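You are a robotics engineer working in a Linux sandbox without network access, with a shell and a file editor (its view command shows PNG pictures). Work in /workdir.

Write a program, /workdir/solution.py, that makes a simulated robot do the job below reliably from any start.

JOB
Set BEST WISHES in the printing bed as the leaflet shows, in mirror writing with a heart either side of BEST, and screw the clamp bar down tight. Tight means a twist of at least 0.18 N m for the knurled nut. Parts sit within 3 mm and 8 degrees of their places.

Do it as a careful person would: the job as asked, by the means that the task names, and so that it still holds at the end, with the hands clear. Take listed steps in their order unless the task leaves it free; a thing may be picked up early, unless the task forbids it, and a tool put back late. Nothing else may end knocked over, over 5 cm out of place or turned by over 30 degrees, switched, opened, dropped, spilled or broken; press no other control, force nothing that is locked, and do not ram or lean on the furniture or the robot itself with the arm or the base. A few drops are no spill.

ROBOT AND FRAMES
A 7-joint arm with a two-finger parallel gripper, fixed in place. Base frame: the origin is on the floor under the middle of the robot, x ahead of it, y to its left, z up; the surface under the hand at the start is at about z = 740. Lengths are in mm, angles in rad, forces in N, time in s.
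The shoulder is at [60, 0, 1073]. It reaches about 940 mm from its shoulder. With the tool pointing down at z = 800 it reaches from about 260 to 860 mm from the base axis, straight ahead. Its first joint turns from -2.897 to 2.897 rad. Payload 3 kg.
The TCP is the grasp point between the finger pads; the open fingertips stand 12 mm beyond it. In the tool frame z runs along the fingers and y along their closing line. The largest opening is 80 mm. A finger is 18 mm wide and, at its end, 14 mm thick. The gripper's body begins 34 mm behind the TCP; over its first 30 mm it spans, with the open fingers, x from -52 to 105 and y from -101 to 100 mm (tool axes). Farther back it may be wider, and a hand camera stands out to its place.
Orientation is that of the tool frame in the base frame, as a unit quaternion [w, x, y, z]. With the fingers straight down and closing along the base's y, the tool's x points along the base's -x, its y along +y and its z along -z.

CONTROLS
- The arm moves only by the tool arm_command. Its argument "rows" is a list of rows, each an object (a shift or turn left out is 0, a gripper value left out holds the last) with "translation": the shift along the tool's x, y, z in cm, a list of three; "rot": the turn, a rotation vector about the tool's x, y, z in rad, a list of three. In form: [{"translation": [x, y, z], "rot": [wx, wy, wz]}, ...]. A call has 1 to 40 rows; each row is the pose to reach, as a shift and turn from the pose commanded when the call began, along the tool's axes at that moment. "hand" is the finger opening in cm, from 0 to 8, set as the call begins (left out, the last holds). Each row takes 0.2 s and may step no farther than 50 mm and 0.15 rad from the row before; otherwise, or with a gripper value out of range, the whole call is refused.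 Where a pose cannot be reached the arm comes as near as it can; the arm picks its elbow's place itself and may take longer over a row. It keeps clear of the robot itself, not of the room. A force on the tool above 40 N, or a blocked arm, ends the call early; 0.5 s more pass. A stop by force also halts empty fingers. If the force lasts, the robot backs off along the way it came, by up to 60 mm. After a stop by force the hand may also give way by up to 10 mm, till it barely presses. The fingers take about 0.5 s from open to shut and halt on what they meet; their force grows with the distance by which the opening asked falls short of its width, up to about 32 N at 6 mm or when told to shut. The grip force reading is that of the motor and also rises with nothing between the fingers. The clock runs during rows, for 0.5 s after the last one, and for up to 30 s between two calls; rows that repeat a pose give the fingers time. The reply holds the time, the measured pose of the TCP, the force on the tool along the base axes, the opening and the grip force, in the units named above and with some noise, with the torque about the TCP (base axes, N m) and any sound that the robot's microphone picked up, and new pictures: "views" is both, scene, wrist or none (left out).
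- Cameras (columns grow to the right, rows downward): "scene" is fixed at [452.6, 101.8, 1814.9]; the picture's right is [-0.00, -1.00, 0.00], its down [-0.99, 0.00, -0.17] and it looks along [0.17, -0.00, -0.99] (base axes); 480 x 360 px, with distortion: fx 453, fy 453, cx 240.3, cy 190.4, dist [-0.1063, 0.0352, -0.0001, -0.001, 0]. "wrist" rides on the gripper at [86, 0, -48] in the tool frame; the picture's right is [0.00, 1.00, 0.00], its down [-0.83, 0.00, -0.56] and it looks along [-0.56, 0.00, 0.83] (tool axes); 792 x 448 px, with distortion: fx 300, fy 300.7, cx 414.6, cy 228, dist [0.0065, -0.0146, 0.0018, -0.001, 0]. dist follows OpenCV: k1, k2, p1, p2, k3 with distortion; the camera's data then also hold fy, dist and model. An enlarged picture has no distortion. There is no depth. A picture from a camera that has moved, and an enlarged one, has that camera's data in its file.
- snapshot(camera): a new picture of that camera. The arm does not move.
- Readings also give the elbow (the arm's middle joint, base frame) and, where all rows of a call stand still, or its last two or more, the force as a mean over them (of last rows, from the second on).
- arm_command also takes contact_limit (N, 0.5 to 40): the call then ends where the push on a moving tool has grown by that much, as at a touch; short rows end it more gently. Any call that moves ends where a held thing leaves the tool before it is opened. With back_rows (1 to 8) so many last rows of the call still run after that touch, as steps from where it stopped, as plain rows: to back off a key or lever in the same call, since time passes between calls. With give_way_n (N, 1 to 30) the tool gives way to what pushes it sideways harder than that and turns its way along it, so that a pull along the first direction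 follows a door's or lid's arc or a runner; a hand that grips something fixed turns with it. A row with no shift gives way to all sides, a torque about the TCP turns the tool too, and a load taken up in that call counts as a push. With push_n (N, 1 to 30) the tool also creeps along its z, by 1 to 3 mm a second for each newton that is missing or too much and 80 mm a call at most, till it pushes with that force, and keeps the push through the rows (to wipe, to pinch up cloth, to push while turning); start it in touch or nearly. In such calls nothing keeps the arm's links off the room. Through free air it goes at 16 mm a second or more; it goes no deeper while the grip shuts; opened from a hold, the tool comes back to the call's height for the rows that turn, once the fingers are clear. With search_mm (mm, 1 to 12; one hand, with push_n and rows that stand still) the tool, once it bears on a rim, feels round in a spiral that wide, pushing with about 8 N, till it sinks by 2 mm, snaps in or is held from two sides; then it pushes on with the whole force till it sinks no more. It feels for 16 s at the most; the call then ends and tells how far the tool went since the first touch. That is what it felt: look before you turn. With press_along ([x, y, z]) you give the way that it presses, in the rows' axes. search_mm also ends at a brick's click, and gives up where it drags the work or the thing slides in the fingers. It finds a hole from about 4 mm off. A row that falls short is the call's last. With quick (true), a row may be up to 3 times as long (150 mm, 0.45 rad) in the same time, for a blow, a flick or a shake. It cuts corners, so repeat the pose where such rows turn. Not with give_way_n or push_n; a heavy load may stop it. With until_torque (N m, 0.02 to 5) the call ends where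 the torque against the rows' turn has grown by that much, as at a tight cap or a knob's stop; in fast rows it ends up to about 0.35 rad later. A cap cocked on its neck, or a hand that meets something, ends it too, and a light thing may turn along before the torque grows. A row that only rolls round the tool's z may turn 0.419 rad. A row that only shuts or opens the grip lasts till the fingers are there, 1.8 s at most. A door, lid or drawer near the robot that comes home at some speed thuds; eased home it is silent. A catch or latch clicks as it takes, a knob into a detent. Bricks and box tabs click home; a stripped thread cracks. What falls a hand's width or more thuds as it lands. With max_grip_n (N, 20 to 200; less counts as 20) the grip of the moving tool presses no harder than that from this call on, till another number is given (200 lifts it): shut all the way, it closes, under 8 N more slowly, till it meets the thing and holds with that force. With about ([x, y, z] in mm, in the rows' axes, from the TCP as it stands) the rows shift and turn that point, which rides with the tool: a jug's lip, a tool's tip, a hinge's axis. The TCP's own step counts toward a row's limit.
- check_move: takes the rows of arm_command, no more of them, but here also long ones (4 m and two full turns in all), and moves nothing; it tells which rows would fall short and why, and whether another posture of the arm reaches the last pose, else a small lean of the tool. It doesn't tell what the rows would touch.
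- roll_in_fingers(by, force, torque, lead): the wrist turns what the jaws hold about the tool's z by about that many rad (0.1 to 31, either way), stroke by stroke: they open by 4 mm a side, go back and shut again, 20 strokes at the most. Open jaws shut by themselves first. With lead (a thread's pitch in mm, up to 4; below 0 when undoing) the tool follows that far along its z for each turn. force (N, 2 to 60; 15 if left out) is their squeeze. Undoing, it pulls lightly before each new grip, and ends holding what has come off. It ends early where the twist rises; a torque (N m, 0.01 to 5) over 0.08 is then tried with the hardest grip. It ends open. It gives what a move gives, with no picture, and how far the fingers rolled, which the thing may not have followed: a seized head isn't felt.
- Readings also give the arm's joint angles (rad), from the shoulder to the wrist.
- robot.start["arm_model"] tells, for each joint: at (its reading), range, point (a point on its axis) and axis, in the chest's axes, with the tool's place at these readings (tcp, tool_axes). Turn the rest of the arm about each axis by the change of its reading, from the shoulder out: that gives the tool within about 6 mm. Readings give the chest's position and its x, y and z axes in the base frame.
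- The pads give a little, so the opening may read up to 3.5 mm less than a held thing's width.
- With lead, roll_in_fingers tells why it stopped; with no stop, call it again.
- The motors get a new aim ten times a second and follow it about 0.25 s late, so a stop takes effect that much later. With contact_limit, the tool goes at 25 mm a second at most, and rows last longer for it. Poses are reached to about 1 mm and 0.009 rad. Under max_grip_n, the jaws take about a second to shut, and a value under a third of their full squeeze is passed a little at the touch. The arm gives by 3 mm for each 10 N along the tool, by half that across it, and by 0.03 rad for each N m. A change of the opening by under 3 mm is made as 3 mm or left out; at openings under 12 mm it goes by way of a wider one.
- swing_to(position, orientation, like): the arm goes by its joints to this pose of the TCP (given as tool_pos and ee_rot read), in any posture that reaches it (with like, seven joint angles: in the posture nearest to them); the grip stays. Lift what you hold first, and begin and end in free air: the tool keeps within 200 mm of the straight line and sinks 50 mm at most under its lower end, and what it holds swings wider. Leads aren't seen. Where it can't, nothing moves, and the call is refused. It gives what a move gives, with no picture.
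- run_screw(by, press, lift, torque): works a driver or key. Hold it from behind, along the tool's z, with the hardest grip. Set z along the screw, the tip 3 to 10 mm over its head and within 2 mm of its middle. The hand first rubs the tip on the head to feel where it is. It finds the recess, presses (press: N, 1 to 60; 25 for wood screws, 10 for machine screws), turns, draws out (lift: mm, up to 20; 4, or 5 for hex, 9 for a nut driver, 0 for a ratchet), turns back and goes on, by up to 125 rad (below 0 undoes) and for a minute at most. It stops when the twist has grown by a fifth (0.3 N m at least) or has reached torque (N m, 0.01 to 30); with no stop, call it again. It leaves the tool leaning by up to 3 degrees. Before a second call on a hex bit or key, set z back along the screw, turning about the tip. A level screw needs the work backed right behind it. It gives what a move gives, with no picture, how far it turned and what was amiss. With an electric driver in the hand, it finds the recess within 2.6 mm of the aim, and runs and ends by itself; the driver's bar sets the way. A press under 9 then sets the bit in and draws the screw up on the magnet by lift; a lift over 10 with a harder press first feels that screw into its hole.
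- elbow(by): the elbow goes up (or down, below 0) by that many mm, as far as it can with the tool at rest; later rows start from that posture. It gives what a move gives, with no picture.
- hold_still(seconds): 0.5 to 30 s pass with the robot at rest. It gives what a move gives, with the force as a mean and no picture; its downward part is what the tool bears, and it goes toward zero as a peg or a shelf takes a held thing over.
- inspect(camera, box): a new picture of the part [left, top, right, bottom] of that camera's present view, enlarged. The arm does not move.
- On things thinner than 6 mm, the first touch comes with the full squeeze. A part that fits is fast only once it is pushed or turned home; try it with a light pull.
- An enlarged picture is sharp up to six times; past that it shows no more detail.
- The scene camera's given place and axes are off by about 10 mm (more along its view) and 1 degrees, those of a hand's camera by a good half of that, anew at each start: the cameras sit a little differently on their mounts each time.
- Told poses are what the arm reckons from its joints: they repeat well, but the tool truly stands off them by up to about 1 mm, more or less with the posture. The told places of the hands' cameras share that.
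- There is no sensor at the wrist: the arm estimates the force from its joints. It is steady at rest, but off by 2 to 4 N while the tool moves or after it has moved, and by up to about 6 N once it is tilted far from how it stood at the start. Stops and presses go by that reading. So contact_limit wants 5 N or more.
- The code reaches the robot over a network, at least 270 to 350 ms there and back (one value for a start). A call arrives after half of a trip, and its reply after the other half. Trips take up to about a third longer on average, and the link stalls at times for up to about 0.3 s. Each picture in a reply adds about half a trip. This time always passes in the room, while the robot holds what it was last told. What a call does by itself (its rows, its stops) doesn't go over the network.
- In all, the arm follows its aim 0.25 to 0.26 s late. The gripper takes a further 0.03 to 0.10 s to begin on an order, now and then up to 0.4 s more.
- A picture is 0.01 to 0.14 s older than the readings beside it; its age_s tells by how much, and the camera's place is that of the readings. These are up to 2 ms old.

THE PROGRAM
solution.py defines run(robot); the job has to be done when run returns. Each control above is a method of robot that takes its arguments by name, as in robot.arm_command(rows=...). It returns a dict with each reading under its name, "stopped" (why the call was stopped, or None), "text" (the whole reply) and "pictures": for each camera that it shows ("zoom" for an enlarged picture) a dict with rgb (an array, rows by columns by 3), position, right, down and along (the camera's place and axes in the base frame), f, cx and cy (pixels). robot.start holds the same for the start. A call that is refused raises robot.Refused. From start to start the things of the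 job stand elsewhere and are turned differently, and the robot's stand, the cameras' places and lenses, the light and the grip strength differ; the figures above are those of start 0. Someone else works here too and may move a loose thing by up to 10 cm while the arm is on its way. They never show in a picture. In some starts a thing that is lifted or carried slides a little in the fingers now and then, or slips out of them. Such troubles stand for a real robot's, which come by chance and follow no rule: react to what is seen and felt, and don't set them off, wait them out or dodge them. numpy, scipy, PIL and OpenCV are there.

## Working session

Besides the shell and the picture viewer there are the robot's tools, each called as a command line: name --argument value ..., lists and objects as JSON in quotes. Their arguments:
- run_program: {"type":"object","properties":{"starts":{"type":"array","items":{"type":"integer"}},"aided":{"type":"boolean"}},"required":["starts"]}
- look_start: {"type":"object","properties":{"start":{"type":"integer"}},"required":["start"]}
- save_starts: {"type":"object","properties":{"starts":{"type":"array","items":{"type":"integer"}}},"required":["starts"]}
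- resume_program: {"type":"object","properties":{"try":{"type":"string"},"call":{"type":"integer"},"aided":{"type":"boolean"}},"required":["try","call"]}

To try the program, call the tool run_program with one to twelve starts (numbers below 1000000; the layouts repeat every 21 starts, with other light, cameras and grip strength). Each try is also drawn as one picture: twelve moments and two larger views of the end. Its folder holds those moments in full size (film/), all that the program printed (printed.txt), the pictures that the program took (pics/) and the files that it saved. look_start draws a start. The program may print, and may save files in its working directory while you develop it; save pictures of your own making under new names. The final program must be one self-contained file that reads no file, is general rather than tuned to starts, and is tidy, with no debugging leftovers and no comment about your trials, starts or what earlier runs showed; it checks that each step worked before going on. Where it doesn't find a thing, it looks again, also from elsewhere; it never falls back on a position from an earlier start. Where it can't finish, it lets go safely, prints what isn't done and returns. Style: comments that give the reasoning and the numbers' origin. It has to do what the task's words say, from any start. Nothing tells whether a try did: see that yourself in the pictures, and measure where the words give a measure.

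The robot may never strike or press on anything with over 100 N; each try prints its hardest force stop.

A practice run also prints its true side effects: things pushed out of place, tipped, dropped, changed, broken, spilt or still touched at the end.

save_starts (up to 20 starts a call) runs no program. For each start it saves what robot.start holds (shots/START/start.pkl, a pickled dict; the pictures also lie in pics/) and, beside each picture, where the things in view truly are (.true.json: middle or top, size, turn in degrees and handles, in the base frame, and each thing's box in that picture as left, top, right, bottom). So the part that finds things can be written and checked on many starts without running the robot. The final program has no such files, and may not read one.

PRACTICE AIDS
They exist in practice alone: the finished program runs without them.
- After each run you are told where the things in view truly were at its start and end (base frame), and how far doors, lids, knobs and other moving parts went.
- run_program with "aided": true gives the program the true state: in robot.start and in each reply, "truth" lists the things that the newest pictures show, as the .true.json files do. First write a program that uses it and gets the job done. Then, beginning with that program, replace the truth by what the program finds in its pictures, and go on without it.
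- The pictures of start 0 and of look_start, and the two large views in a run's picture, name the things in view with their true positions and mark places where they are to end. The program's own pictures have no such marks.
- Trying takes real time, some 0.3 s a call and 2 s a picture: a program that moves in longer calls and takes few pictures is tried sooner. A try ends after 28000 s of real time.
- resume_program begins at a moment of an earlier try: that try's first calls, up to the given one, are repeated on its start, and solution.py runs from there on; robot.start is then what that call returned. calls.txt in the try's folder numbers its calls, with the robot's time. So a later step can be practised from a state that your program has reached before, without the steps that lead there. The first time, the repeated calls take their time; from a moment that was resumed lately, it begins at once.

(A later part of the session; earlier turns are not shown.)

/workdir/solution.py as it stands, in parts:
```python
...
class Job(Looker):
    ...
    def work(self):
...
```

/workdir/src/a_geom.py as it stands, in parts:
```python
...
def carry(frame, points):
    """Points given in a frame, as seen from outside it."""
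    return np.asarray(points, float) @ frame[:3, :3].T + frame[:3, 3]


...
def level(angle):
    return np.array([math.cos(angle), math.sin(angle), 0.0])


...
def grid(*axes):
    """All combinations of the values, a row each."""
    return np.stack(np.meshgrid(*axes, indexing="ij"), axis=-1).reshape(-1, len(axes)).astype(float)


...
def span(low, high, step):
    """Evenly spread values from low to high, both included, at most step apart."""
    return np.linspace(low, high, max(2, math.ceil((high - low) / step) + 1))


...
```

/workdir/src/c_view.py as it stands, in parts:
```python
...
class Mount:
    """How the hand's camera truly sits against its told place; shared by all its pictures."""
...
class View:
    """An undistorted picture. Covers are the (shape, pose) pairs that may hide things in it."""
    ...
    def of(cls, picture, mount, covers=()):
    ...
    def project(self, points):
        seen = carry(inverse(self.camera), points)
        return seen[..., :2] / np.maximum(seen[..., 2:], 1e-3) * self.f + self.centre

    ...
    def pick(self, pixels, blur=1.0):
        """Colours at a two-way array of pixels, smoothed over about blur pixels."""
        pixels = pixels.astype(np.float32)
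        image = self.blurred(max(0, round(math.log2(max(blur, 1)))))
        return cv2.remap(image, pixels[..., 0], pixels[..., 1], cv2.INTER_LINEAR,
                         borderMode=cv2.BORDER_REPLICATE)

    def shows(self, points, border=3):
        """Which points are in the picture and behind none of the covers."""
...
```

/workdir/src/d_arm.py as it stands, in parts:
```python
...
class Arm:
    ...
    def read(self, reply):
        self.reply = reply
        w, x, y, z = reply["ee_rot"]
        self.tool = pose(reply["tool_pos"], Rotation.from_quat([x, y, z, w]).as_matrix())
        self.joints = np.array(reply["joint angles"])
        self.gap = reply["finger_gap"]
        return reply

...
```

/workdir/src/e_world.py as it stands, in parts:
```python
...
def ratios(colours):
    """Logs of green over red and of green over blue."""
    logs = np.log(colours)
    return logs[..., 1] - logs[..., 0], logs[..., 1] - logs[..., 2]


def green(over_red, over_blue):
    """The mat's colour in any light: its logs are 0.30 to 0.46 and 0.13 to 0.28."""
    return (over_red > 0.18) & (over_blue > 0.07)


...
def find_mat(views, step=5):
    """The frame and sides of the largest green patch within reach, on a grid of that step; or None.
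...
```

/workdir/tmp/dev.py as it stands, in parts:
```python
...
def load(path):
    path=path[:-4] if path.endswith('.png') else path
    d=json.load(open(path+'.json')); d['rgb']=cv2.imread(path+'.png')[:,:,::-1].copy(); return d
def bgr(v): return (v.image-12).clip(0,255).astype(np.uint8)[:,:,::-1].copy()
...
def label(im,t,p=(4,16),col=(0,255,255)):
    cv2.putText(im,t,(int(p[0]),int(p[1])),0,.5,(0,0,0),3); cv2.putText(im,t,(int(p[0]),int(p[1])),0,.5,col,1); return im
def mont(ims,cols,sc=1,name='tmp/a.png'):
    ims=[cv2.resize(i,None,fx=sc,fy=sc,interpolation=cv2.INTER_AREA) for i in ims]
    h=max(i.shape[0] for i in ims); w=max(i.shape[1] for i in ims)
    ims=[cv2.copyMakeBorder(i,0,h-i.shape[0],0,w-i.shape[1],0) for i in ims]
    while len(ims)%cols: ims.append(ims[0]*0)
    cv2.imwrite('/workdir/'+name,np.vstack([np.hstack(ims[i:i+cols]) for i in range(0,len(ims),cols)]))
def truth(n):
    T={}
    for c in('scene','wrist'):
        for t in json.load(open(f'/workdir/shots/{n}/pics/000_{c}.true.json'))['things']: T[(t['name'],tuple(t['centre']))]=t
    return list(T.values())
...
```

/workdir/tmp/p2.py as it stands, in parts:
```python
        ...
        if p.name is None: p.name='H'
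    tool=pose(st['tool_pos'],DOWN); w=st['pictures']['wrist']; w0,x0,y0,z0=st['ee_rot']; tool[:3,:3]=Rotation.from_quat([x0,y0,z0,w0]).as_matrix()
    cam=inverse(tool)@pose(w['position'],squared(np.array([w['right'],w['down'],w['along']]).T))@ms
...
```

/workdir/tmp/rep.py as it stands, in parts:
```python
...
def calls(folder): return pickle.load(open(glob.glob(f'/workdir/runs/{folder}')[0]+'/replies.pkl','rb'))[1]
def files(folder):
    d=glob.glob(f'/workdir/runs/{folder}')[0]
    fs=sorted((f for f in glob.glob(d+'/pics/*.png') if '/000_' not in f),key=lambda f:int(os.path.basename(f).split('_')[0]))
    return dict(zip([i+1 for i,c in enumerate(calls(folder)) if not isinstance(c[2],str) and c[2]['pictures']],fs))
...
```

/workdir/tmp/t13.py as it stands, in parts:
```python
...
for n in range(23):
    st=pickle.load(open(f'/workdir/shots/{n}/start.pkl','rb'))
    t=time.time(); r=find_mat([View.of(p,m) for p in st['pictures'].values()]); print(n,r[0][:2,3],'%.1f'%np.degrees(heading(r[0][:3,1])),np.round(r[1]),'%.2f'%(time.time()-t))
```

```bash
cd /workdir && for n in 100 105 110 120; do echo $n $(cat src/*.py | grep -v '#DEV' | awk -v n=$n 'length>n' | wc -l); done; grep -n -v '#DEV' src/*.py | awk -F: '{l=$0; sub(/^[^:]*:[^:]*:/,"",l); if (length(l)>110) print $1":"$2": "l}'; python -m pyflakes --version; python -m pylint --version; which ruff flake8 black
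```

```text
100 99
105 54
110 30
120 9
src/d_arm.py:143:             self.track(part[-1], settled=not (path or "contact_limit" in options or "until_torque" in options))
src/e_world.py:236:             return fit(views, shape, shifted(flat, -drop * Z), reach, loose((9, 9, 0.15), (0.003, 0.003, 0.3)))
src/e_world.py:243:         for (shape, angles, count), (ledge, height) in itertools.product(kinds, enumerate(self.levels(place))):
src/f_plan.py:47:             if hand(grip.width + 5).distance(carry(inverse(grip.hold), shape.wire)).min() > (1.5 if shape is BAR else 2.4)
src/f_plan.py:193:                     targets += [Target(set_down(spot, axes @ turn(tilt)), cost + 2 * np.linalg.norm(tilt), rest)
src/g_work.py:64:             halfway = self.way_to(upright(480 * level(toward) + Z * (MAT_TOP + 220), toward) @ pose(axes=DOWN), gap)
src/g_work.py:83:         pixels = (seen[:, :2] / np.maximum(seen[:, 2:], 20) * lens["f"] + (lens["cx"], lens["cy"])).clip(0, size)
src/g_work.py:119:         return self.look(carry(self.world.mat, grid((-560, 560), (-260, 260), [0])), 480, self.ahead + turned, 0.45)
src/g_work.py:148:         frame = fit([overview], BED, self.world.find_bed(overview)[1], 6, loose((20, 20, 8), (0.01, 0.01, 0.2)))
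src/g_work.py:150:         for turned, slant, low in ((0, 0.55, 0.25), (-1.5, 0.35, 0.15), (0, 0.1, 0.2), (1.5, 0.6, 0.15), (2.6, 0.2, 0.25)):
src/g_work.py:155:             guesses = [nudged(frame, (0, 0, rise, 0, 0, angle)) for rise, angle in grid((-10, 0, 10), (-0.03, 0, 0.03))]
src/g_work.py:166:             return np.concatenate([view.project(points) - seen for view, seen in zip(views, corners)], axis=None)
src/g_work.py:168:         best = least_squares(misses, [*[0] * 6, *frame[:2, 3], heading(frame[:3, 0])], loss="soft_l1", x_scale="jac").x
src/g_work.py:170:         frame = fit(views, BED, upright((*best[6:8], MAT_TOP), best[8]), 2, loose((9, 9, 0.3), (0.002, 0.002, 0.1)), True)
src/g_work.py:197:             view = self.look(carry(frame, grid((-135, 135), (-80, 80), [20])), 270, self.ahead + (turned or 0), 0.3, 0.25)
src/g_work.py:224:         for place in sorted(places, key=lambda place: max(0, *(abs(carry(inverse(world.mat), place))[:2] - MAT_HALF))):
src/g_work.py:246:             view = self.look(carry(rough, grid((-130, 130), (-55, 55), [8])), 295, heading(rough[:3, 3]) + turned, 0.5)
src/g_work.py:266:                 near = [spot for spot in world.unexplained(views[0].aimed(place, 50, 0.7)) if math.dist(spot, place) < 35]
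src/h_job.py:36:         self.steps += [[Seat("bar", (0, 0, SPACER_TOP))], [Seat("nut", (x, 0, NUT_HOME)) for x in (STUD, -STUD)]]
src/h_job.py:85:         score, seen = judge([view], part.shape, fit([view], part.shape, home, 1.5, loose((1, 1, 0.5), 0.02)), 0.3)
src/h_job.py:106:                 frames = [fit([view], NUT, shifted(self.bed.frame @ seat.frames[0], Z * rise), 2, loose((0.5, 0.5, 2), 0.03))
src/h_job.py:140:                 for move in planner.moves(part, part.frame, grips_of(part.shape), planner.stops(part, STANDING)):
src/h_job.py:142:         raise Setback(f"no {' or '.join(seat.name for seat in seats)} can be {'reached' if wanted else 'found'}")
src/h_job.py:152:         grips = [Grip(upright((0, -ROW, PLATE + 13.5), angle) @ pose(axes=DOWN), 38.9, 47.9, 0, False) for angle in (0, math.pi)]
src/h_job.py:159:             self.go(between(self.arm.aim, goal @ inverse(bed.frame) @ self.arm.aim, 4, 0.02), contact_limit=25)
src/h_job.py:212:         efforts = self.planner.efforts(self.planner.gauge(part), [part.frame @ grip.hold], [grip.opening], least=1)
src/h_job.py:251:         slid = max((rated(tool @ pose((x, 0, z), turn(Y * swing / part.shape.radius)) @ inverse(self.grip.hold), 3, 4, 0.15)
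src/h_job.py:262:         return np.isfinite(self.planner.efforts(room, [tool, tool], [self.arm.gap, self.grip.opening], least=0)).all()
src/h_job.py:269:                 targets = planner.stops(part, STANDING) + [stop._replace(cost=stop.cost + 3) for stop in planner.stops(part, LYING + [part.frame[:3, :3]])]
src/h_job.py:289:         reply = self.arm.restart(self.robot.arm_command(rows=[{}] * 3, push_n=8, search_mm=3, press_along=list(down)))
python3.13: No module named pyflakes
python3.13: No module named pylint
which: no ruff in (/usr/local/sbin:/usr/local/bin:/usr/sbin:/usr/bin:/sbin:/bin)
which: no flake8 in (/usr/local/sbin:/usr/local/bin:/usr/sbin:/usr/bin:/sbin:/bin)
which: no black in (/usr/local/sbin:/usr/local/bin:/usr/sbin:/usr/bin:/sbin:/bin)
```

save_starts --starts '[500,501,502,503,504,505,506,507,508,509,510,511,512,513,514,515,516,517,518,519]'

```text
shots/500: start.pkl, pics/000_scene.true.json, pics/000_wrist.true.json
shots/501: start.pkl, pics/000_scene.true.json, pics/000_wrist.true.json
shots/502: start.pkl, pics/000_scene.true.json, pics/000_wrist.true.json
shots/503: start.pkl, pics/000_scene.true.json, pics/000_wrist.true.json
shots/504: start.pkl, pics/000_scene.true.json, pics/000_wrist.true.json
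shots/505: start.pkl, pics/000_scene.true.json, pics/000_wrist.true.json
shots/506: start.pkl, pics/000_scene.true.json, pics/000_wrist.true.json
shots/507: start.pkl, pics/000_scene.true.json, pics/000_wrist.true.json
shots/508: start.pkl, pics/000_scene.true.json, pics/000_wrist.true.json
shots/509: start.pkl, pics/000_scene.true.json, pics/000_wrist.true.json
shots/510: start.pkl, pics/000_scene.true.json, pics/000_wrist.true.json
shots/511: start.pkl, pics/000_scene.true.json, pics/000_wrist.true.json
shots/512: start.pkl, pics/000_scene.true.json, pics/000_wrist.true.json
shots/513: start.pkl, pics/000_scene.true.json, pics/000_wrist.true.json
shots/514: start.pkl, pics/000_scene.true.json, pics/000_wrist.true.json
shots/515: start.pkl, pics/000_scene.true.json, pics/000_wrist.true.json
shots/516: start.pkl, pics/000_scene.true.json, pics/000_wrist.true.json
shots/517: start.pkl, pics/000_scene.true.json, pics/000_wrist.true.json
shots/518: start.pkl, pics/000_scene.true.json, pics/000_wrist.true.json
shots/519: start.pkl, pics/000_scene.true.json, pics/000_wrist.true.json
```

```bash
cd /workdir && cat tmp/dev.py | head -60; cat tmp/sub.py; python -c "
import json;print(str(json.load(open('shots/3/pics/000_wrist.true.json')))[:700])"
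```

```text
import json,pickle,glob,time,sys,os
for _f in sorted(glob.glob('/workdir/src/*.py')): exec(compile(open(_f).read(),_f,'exec'))
np.set_printoptions(precision=2,suppress=True,linewidth=160)
def load(path):
    path=path[:-4] if path.endswith('.png') else path
    d=json.load(open(path+'.json')); d['rgb']=cv2.imread(path+'.png')[:,:,::-1].copy(); return d
def bgr(v): return (v.image-12).clip(0,255).astype(np.uint8)[:,:,::-1].copy()
def draw(v,items,im=None,col=(0,0,255)):
    im=bgr(v) if im is None else im
    for sh,T in items:
        for p in visible_edges(v,sh,T,max(.5,2.5/v.scale(T[:3,3])))[1]: cv2.circle(im,(int(p[0]*16),int(p[1]*16)),10,col,-1,cv2.LINE_AA,4)
    return im
def label(im,t,p=(4,16),col=(0,255,255)):
    cv2.putText(im,t,(int(p[0]),int(p[1])),0,.5,(0,0,0),3); cv2.putText(im,t,(int(p[0]),int(p[1])),0,.5,col,1); return im
def mont(ims,cols,sc=1,name='tmp/a.png'):
    ims=[cv2.resize(i,None,fx=sc,fy=sc,interpolation=cv2.INTER_AREA) for i in ims]
    h=max(i.shape[0] for i in ims); w=max(i.shape[1] for i in ims)
    ims=[cv2.copyMakeBorder(i,0,h-i.shape[0],0,w-i.shape[1],0) for i in ims]
    while len(ims)%cols: ims.append(ims[0]*0)
    cv2.imwrite('/workdir/'+name,np.vstack([np.hstack(ims[i:i+cols]) for i in range(0,len(ims),cols)]))
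def truth(n):
    T={}
    for c in('scene','wrist'):
        for t in json.load(open(f'/workdir/shots/{n}/pics/000_{c}.true.json'))['things']: T[(t['name'],tuple(t['centre']))]=t
    return list(T.values())
SETS=[0,3,4,5,7,8,10,12,14,15,16,17,20]
def dataset(n,mount):
    d=f'/workdir/runs/{"011" if n==4 else "012"}_start{n}'
    log=json.load(open(d+'/log.json')); fs=[f for f in sorted(glob.glob(d+'/pics/*.png')) if '/000_' not in f]
    out={}
    for l,f in zip(log['log'],fs): out.setdefault(l['tag'],[]).append(View.of(load(f),mount))
    out['last']=[View.of(load(fs[-1]),mount)]
    out['mat']=upright(log['mat'][0],log['mat'][1]-math.pi/2)
    return out
def note(*a): print(*a)
def sub(p,*pairs):
    p='/workdir/src/'+p; s=open(p).read()
    for a,b in pairs:
        if isinstance(a,tuple):
            i=s.index(a[0]); j=s.index(a[1],i) if a[1] else len(s); s=s[:i]+b+s[j:]; continue
        assert s.count(a)==1,(p,a,s.count(a))
        s=s.replace(a,b)
    open(p,'w').write(s)
{'time_s': 0.0, 'things': [{'name': 'printing bed', 'centre': [715.0, 150.0, 763.0], 'size': [220.0, 108.0, 31.0], 'yaw': -90.0, 'tilt': 0, 'foot_top_z': [748.0, 779.0], 'box': [179, 307, 341, 359]}, {'name': 'heart block', 'centre': [754.0, 15.0, 764.0], 'size': [16.0, 26.0, 32.0], 'yaw': -107.0, 'tilt': 0, 'foot_top_z': [748.0, 780.0], 'box': [174, 340, 198, 365]}, {'name': 'letter b block', 'centre': [610.0, 390.0, 764.0], 'size': [16.0, 26.0, 32.0], 'yaw': 61.0, 'tilt': 0, 'foot_top_z': [748.0, 780.0], 'box': [408, 274, 428, 305]}, {'name': 'letter e block', 'centre': [761.0, 290.0, 764.0], 'size': [16.0, 26.0, 32.0], 'yaw': 96.0, 'tilt': 0, 'foot_top_z': [748.0, 780.0], 'box': [348, 344
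```

save_starts --starts '[520,521,522,523,524,525,526,527,528,529,530,531,532,533,534,535,536,537,538,539]'

```text
shots/520: start.pkl, pics/000_scene.true.json, pics/000_wrist.true.json
shots/521: start.pkl, pics/000_scene.true.json, pics/000_wrist.true.json
shots/522: start.pkl, pics/000_scene.true.json, pics/000_wrist.true.json
shots/523: start.pkl, pics/000_scene.true.json, pics/000_wrist.true.json
shots/524: start.pkl, pics/000_scene.true.json, pics/000_wrist.true.json
shots/525: start.pkl, pics/000_scene.true.json, pics/000_wrist.true.json
shots/526: start.pkl, pics/000_scene.true.json, pics/000_wrist.true.json
shots/527: start.pkl, pics/000_scene.true.json, pics/000_wrist.true.json
shots/528: start.pkl, pics/000_scene.true.json, pics/000_wrist.true.json
shots/529: start.pkl, pics/000_scene.true.json, pics/000_wrist.true.json
shots/530: start.pkl, pics/000_scene.true.json, pics/000_wrist.true.json
shots/531: start.pkl, pics/000_scene.true.json, pics/000_wrist.true.json
shots/532: start.pkl, pics/000_scene.true.json, pics/000_wrist.true.json
shots/533: start.pkl, pics/000_scene.true.json, pics/000_wrist.true.json
shots/534: start.pkl, pics/000_scene.true.json, pics/000_wrist.true.json
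shots/535: start.pkl, pics/000_scene.true.json, pics/000_wrist.true.json
shots/536: start.pkl, pics/000_scene.true.json, pics/000_wrist.true.json
shots/537: start.pkl, pics/000_scene.true.json, pics/000_wrist.true.json
shots/538: start.pkl, pics/000_scene.true.json, pics/000_wrist.true.json
shots/539: start.pkl, pics/000_scene.true.json, pics/000_wrist.true.json
```

```bash
cd /workdir && cat > tmp/col.py <<'E'
exec(open('/workdir/tmp/dev.py').read())
rows=[]
for n in list(range(23))+list(range(500,540)):
    st=pickle.load(open(f'/workdir/shots/{n}/start.pkl','rb')); m=Mount()
    V={k:View.of(p,m) for k,p in st['pictures'].items()}
    f=find_mat(list(V.values())); v=V['wrist']
    T=truth(n); bar=[t for t in T if 'bar' in t['name']]
    pts=carry(f[0],grid(span(-400,400,8),span(-150,150,8),[0])); pts=pts[v.shows(pts)]
    c=v.pick(v.project(pts)[None]); r,b=ratios(c); g=(r>0.1)&(b>-0.02)
    out=[n,*f[1],len(pts),*np.percentile(r[g],[10,50]),*np.percentile(b[g],[10,50]),np.median(c[g][:,1])]
    if bar:
        p=np.array(bar[0]['centre'])+np.outer(span(-80,80,4),level(np.radians(bar[0]['yaw']))); p=p[v.shows(p)]
        if len(p)>5:
            r,b=ratios(v.pick(v.project(p)[None])); out+=[np.median(r),np.median(b)]
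    rows.append(out+[np.nan]*(11-len(out)))
R=np.array(rows)
print('n L W npts r10 r50 b10 b50 bright barR barB')
print(np.nanmin(R,0)); print(np.nanmedian(R,0)); print(np.nanmax(R,0))
for k,s in((4,1),(6,1),(8,1),(8,-1),(9,1),(10,-1),(1,1),(2,1)):
    print(k); print(R[np.argsort(s*R[:,k])[:3]])
E
python tmp/col.py
```

```text
n L W npts r10 r50 b10 b50 bright barR barB
[   0.    840.    334.3  2793.      0.24    0.28    0.11    0.11   77.12    0.3    -0.93]
[ 508.    865.    345.58 3851.      0.29    0.33    0.19    0.2   115.98    0.44   -0.51]
[ 539.    898.32  390.   3939.      0.35    0.39    0.25    0.27  148.09    0.74    0.13]
4
[[  19.    867.42  347.92 3649.      0.24    0.28    0.16    0.17  102.44    0.36   -0.48]
 [ 514.    850.    345.   3819.      0.24    0.28    0.22    0.23  121.09    0.41   -0.5 ]
 [ 536.    855.    335.   3033.      0.24    0.31    0.19    0.21  132.51    0.3     0.13]]
6
[[ 516.    860.15  348.46 3559.      0.35    0.39    0.11    0.11  117.68    0.47   -0.57]
 [  14.    855.    345.   3379.      0.31    0.34    0.13    0.14  110.49    0.47   -0.6 ]
 [  22.    857.37  360.92 3427.      0.31    0.35    0.13    0.14  102.67    0.44   -0.55]]
8
[[ 510.    856.35  341.8  3939.      0.31    0.34    0.18    0.21   77.12    0.45   -0.46]
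 [ 501.    898.32  346.77 3939.      0.28    0.32    0.18    0.19   89.12    0.4    -0.49]
 [ 500.    875.    355.   3939.      0.25    0.28    0.21    0.22   89.63    0.38   -0.59]]
8
[[   5.    844.99  353.55 3288.      0.28    0.32    0.17    0.19  148.09    0.52   -0.69]
 [ 526.    876.73  346.45 3738.      0.29    0.33    0.14    0.15  147.85    0.41   -0.51]
 [ 535.    875.    360.   3938.      0.27    0.3     0.21    0.22  142.27    0.52   -0.71]]
9
[[ 536.    855.    335.   3033.      0.24    0.31    0.19    0.21  132.51    0.3     0.13]
 [  19.    867.42  347.92 3649.      0.24    0.28    0.16    0.17  102.44    0.36   -0.48]
 [ 515.    895.    390.   3939.      0.3     0.34    0.14    0.15  120.39    0.37   -0.31]]
10
[[ 536.    855.    335.   3033.      0.24    0.31    0.19    0.21  132.51    0.3     0.13]
 [ 515.    895.    390.   3939.      0.3     0.34    0.14    0.15  120.39    0.37   -0.31]
 [   9.    895.55  361.6  3939.      0.25    0.29    0.25    0.27  103.57    0.4    -0.37]]
1
[[   7.    840.    345.   3844.      0.25    0.28    0.21    0.23  130.49    0.42   -0.49]
 [   5.    844.99  353.55 3288.      0.28    0.32    0.17    0.19  148.09    0.52   -0.69]
 [ 504.    846.15  361.23 3512.      0.29    0.33    0.23    0.24  118.21    0.42   -0.47]]
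2
[[ 534.    855.44  334.3  3895.      0.27    0.3     0.22    0.24  117.89    0.41   -0.43]
 [  10.    855.    335.   3939.      0.26    0.3     0.18    0.19  113.41    0.4    -0.49]
 [ 536.    855.    335.   3033.      0.24    0.31    0.19    0.21  132.51    0.3     0.13]]
```

```bash
cd /workdir && cat > tmp/col2.py <<'E'
exec(open('/workdir/tmp/dev.py').read())
ims=[]
for n in (516,514,510,536,515,526):
    st=pickle.load(open(f'/workdir/shots/{n}/start.pkl','rb')); m=Mount()
    v=View.of(st['pictures']['wrist'],m); im=bgr(v)
    r,b=ratios(v.blurred(0)); g=green(r,b)
    im2=im.copy(); im2[g]=(0,255,0); im2[(r>0.18)&(b>0.03)&~g]=(0,0,255)
    ims+=[label(im,str(n)),im2]
mont(ims,4,.55)
E
python tmp/col2.py
```

```text
(no output)
```

View /workdir/tmp/a.png

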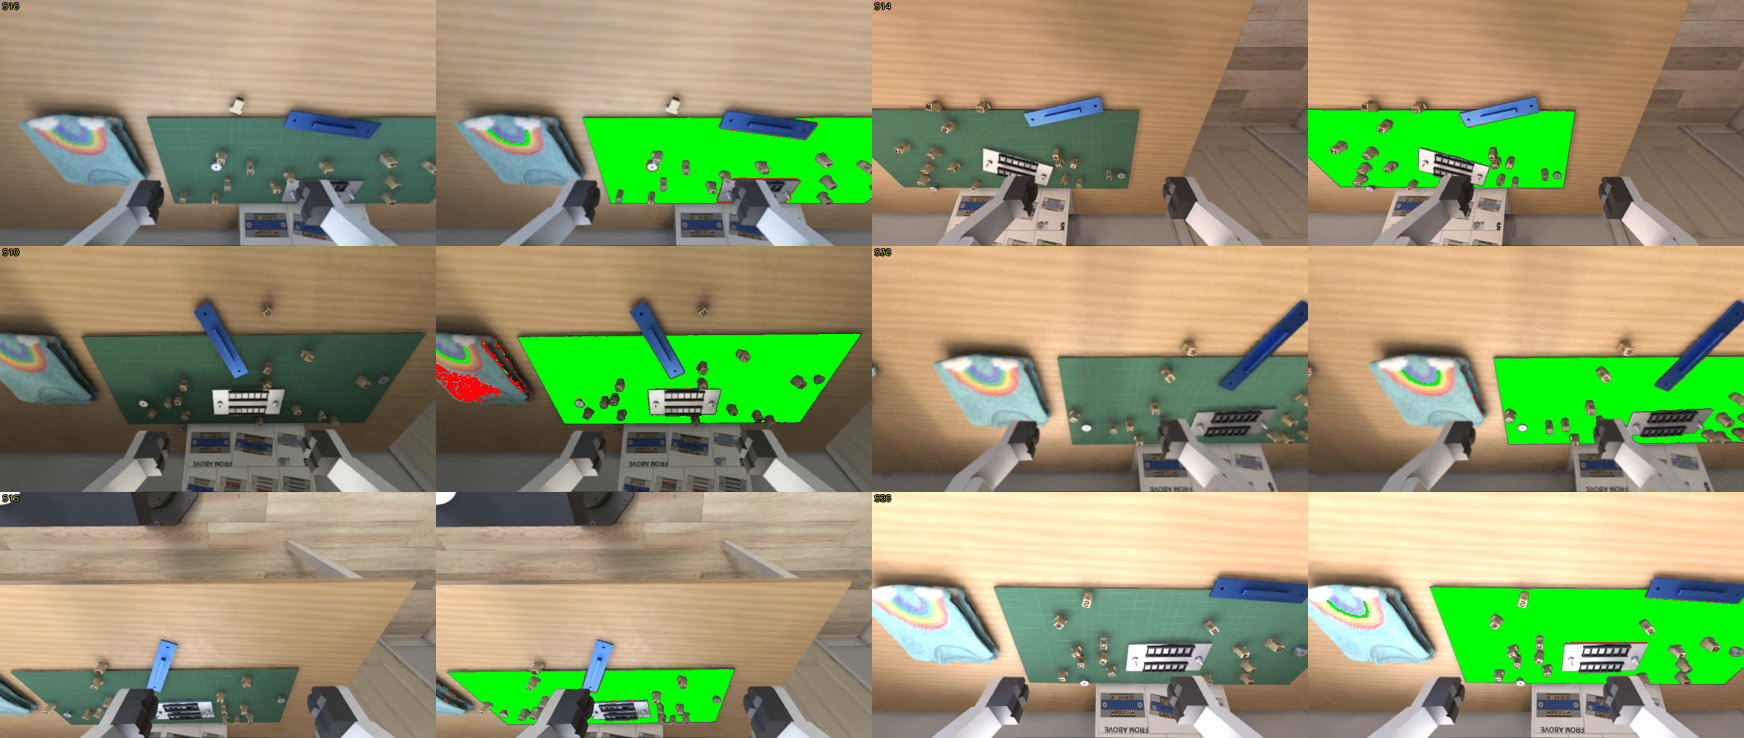

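```bash
cd /workdir && cp -r src tmp/src_ctx6 && grep -n -v '#DEV' src/[a-f]*.py | awk -F: '{l=$0; sub(/^[^:]*:[^:]*:/,"",l); if (length(l)>100) print $1":"$2": "l}'
cat > tmp/regress.py <<'E'
# does the present solution.py make the same calls as a recorded try?
import sys,pickle,glob,cv2,numpy as np,time
from rep import files
class Stop(BaseException): pass
def flat(x):
    if isinstance(x,dict): return [v for k in sorted(x) for v in flat(x[k])]
    if isinstance(x,(list,tuple,np.ndarray)): return [v for y in x for v in flat(y)]
    return [0. if isinstance(x,str) else float(x)]
folder=sys.argv[1]; d='/workdir/runs/'+folder; start,calls=pickle.load(open(d+'/replies.pkl','rb')); F=files(folder)
def fill(r,n):
    for k,p in r['pictures'].items(): p['rgb']=cv2.imread(F[n] if n else f'{d}/pics/000_{k}.png')[:,:,::-1].copy()
    return r
class R:
    class Refused(Exception): pass
    n=0
    def __getattr__(s,name):
        def call(**kw):
            nm,k,r=calls[s.n]; s.n+=1
            a,b=flat(k),flat(kw)
            if nm!=name or sorted(k)!=sorted(kw) or len(a)!=len(b) or not np.allclose(a,b,atol=1e-4):
                print('DIFFERS at',s.n,nm,name,str(k)[:200],str(kw)[:200]); raise Stop
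            if isinstance(r,str): raise s.Refused(r)
            return fill(r,s.n)
        return call
r=R(); r.start=fill(start,0); ns={}; exec(compile(open('/workdir/solution.py').read(),'solution.py','exec'),ns)
t=time.time()
try: ns['Job'](r).work()
except Stop: pass
print(folder,'calls',r.n,'of',len(calls),'%.0f s'%(time.time()-t))
E
```

```text
src/b_parts.py:87: NOMINAL_CAMERA = pose((86, 0, -48), squared(np.array([(0, 1, 0), (-0.83, 0, -0.56), (-0.56, 0, 0.83)]).T))
src/c_view.py:140:     offsets = offsets[2:-2] + pace * (left - right) / np.minimum(2 * (left + right) - 4 * centre, -1e-6)
src/c_view.py:192:             rates.append(np.c_[way, np.cross(points - frame[:3, 3], way), -side, -np.cross(seen, side)])
src/c_view.py:203:             trust = clears / (1 + ((misses - rates @ step) / (slack * slacks)) ** 2) / max(reach, 1) ** 2
src/c_view.py:217:     across = np.array([np.linalg.norm(math.cos(a) * right + math.sin(a) * down, axis=2) for a in angles])
src/c_view.py:239:     windows = np.lib.stride_tricks.sliding_window_view(np.array(layers), (2 * half + 1,) * 2, axis=(1, 2))
src/c_view.py:287:         green, seen, mask = small.image[..., 1].ravel(), np.zeros(size * size), np.zeros(size * size)
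src/c_view.py:291:                 seen[face] = np.clip((0.85 - green[face] / np.percentile(green[face], 92)) / 0.5, 0, 1)
src/c_view.py:295:             raised = eye + (targets - eye) * (height - eye[2]) / np.minimum(targets - eye, -1e-6)[:, 2:]
src/c_view.py:296:             drawn = np.maximum(drawn, np.dstack([glyph_ink(-way * raised[:, :1], way * raised[:, 1:2])
src/c_view.py:340:             cv2.fillConvexPoly(inside, cv2.convexHull(small.project(part.corners).astype(np.int32)), 1)
src/d_arm.py:143:             self.track(part[-1], settled=not (path or "contact_limit" in options or "until_torque" in options))
src/e_world.py:124:         """The heights on which something may stand near a place: the floor, and what lies flat on it."""
src/e_world.py:127:             if part.shape is shape and (abs(carry(inverse(part.frame), place)[:2]) < np.add(half, 10)).all():
src/e_world.py:134:         rooms = [solid.distance(carry(inverse(frame), points)).min() for solid, frame in self.covers(part)]
src/e_world.py:182:         patches = blobs(colour_map(views, cells, lambda red, blue: (red > 0.25) & (blue < -0.25)), 3)
src/e_world.py:204:                 fill(carry(frame, (shape.corners[:, None] + grid((-4, 4), (-4, 4), [0])).reshape(-1, 3)))
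src/e_world.py:236:             return fit(views, shape, shifted(flat, -drop * Z), reach, loose((9, 9, 0.15), (0.003, 0.003, 0.3)))
src/e_world.py:243:         for (shape, angles, count), (ledge, height) in itertools.product(kinds, enumerate(self.levels(place))):
src/e_world.py:245:             found = search(view, shape, [centred(shape, middle, turn(Z * a)) for a in angles], 14, 1.0, -Z)
src/e_world.py:253:         view in turn gives attitudes and a line of sight, the one before it the place on that line."""
src/e_world.py:264:         part = max(guesses, key=lambda guess: guess[0] - 0.5 * outside(guess[1]) + self.has_room(guess[1]))[1]
src/f_plan.py:47:             if hand(grip.width + 5).distance(carry(inverse(grip.hold), shape.wire)).min() > (1.5 if shape is BAR else 2.4)
src/f_plan.py:128:         of the targets that it can get to, the easiest first. Pairs are tested only as they come up."""
src/f_plan.py:136:         costs += self.whim * np.add.outer(self.dice.random(len(grips)), self.dice.random(len(targets)))
src/f_plan.py:144:             costs -= 0.03 * np.einsum("gab,gtab->gt", starts[:, :3, :3], ends[..., :3, :3])  # turn little
src/f_plan.py:155:             totals = costs[chunk] + self.efforts(room, ends[chunk], gaps[chunk[0]] + wider, least=0.8)
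src/f_plan.py:181:             tilts += [side * tilt for side in (-1, 1) for tilt in (0.2 * X, 0.4 * X, 0.14 * Y, 0.28 * Y)]
src/f_plan.py:188:             near = points[(points[:, 2] > MAT_TOP + 1) & (np.linalg.norm(points - spot, axis=1) < 140)]
src/f_plan.py:193:                     targets += [Target(set_down(spot, axes @ turn(tilt)), cost + 2 * np.linalg.norm(tilt), rest)
src/f_plan.py:204:             for grip, target in itertools.islice(self.moves(part, source, grips, self.stops(part, rests)), 8):
src/f_plan.py:217:             return self.first_move(part, part.frame, goals, narrow if boldness == 2 else grips, grips)
src/f_plan.py:226:             return [bed @ upright(place, 2 * math.pi * k / count) @ pose(axes=DOWN) for k in range(count)]
src/f_plan.py:231:         room = min(self.world.from_walls(carry(tool, wire)) for tools in corners + studs for tool in tools)
src/f_plan.py:233:         return max(strains.reshape(4, 2).min(axis=1).max(), (12 - room) / 10 if room > 1 else np.inf)
src/f_plan.py:243:             if (math.hypot(x, y) < 43 and self.world.floor(carry(way[1], BED.corners)).min() == MAT_TOP
src/f_plan.py:244:                     and min(BED.distance(carry(inverse(frame), points)).min(initial=9) for frame in way) > 4):
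src/f_plan.py:245:                 found.append((self.hardship(way[1]) + math.hypot(x, y) / 50 + 2 * abs(angle), way[1]))
```

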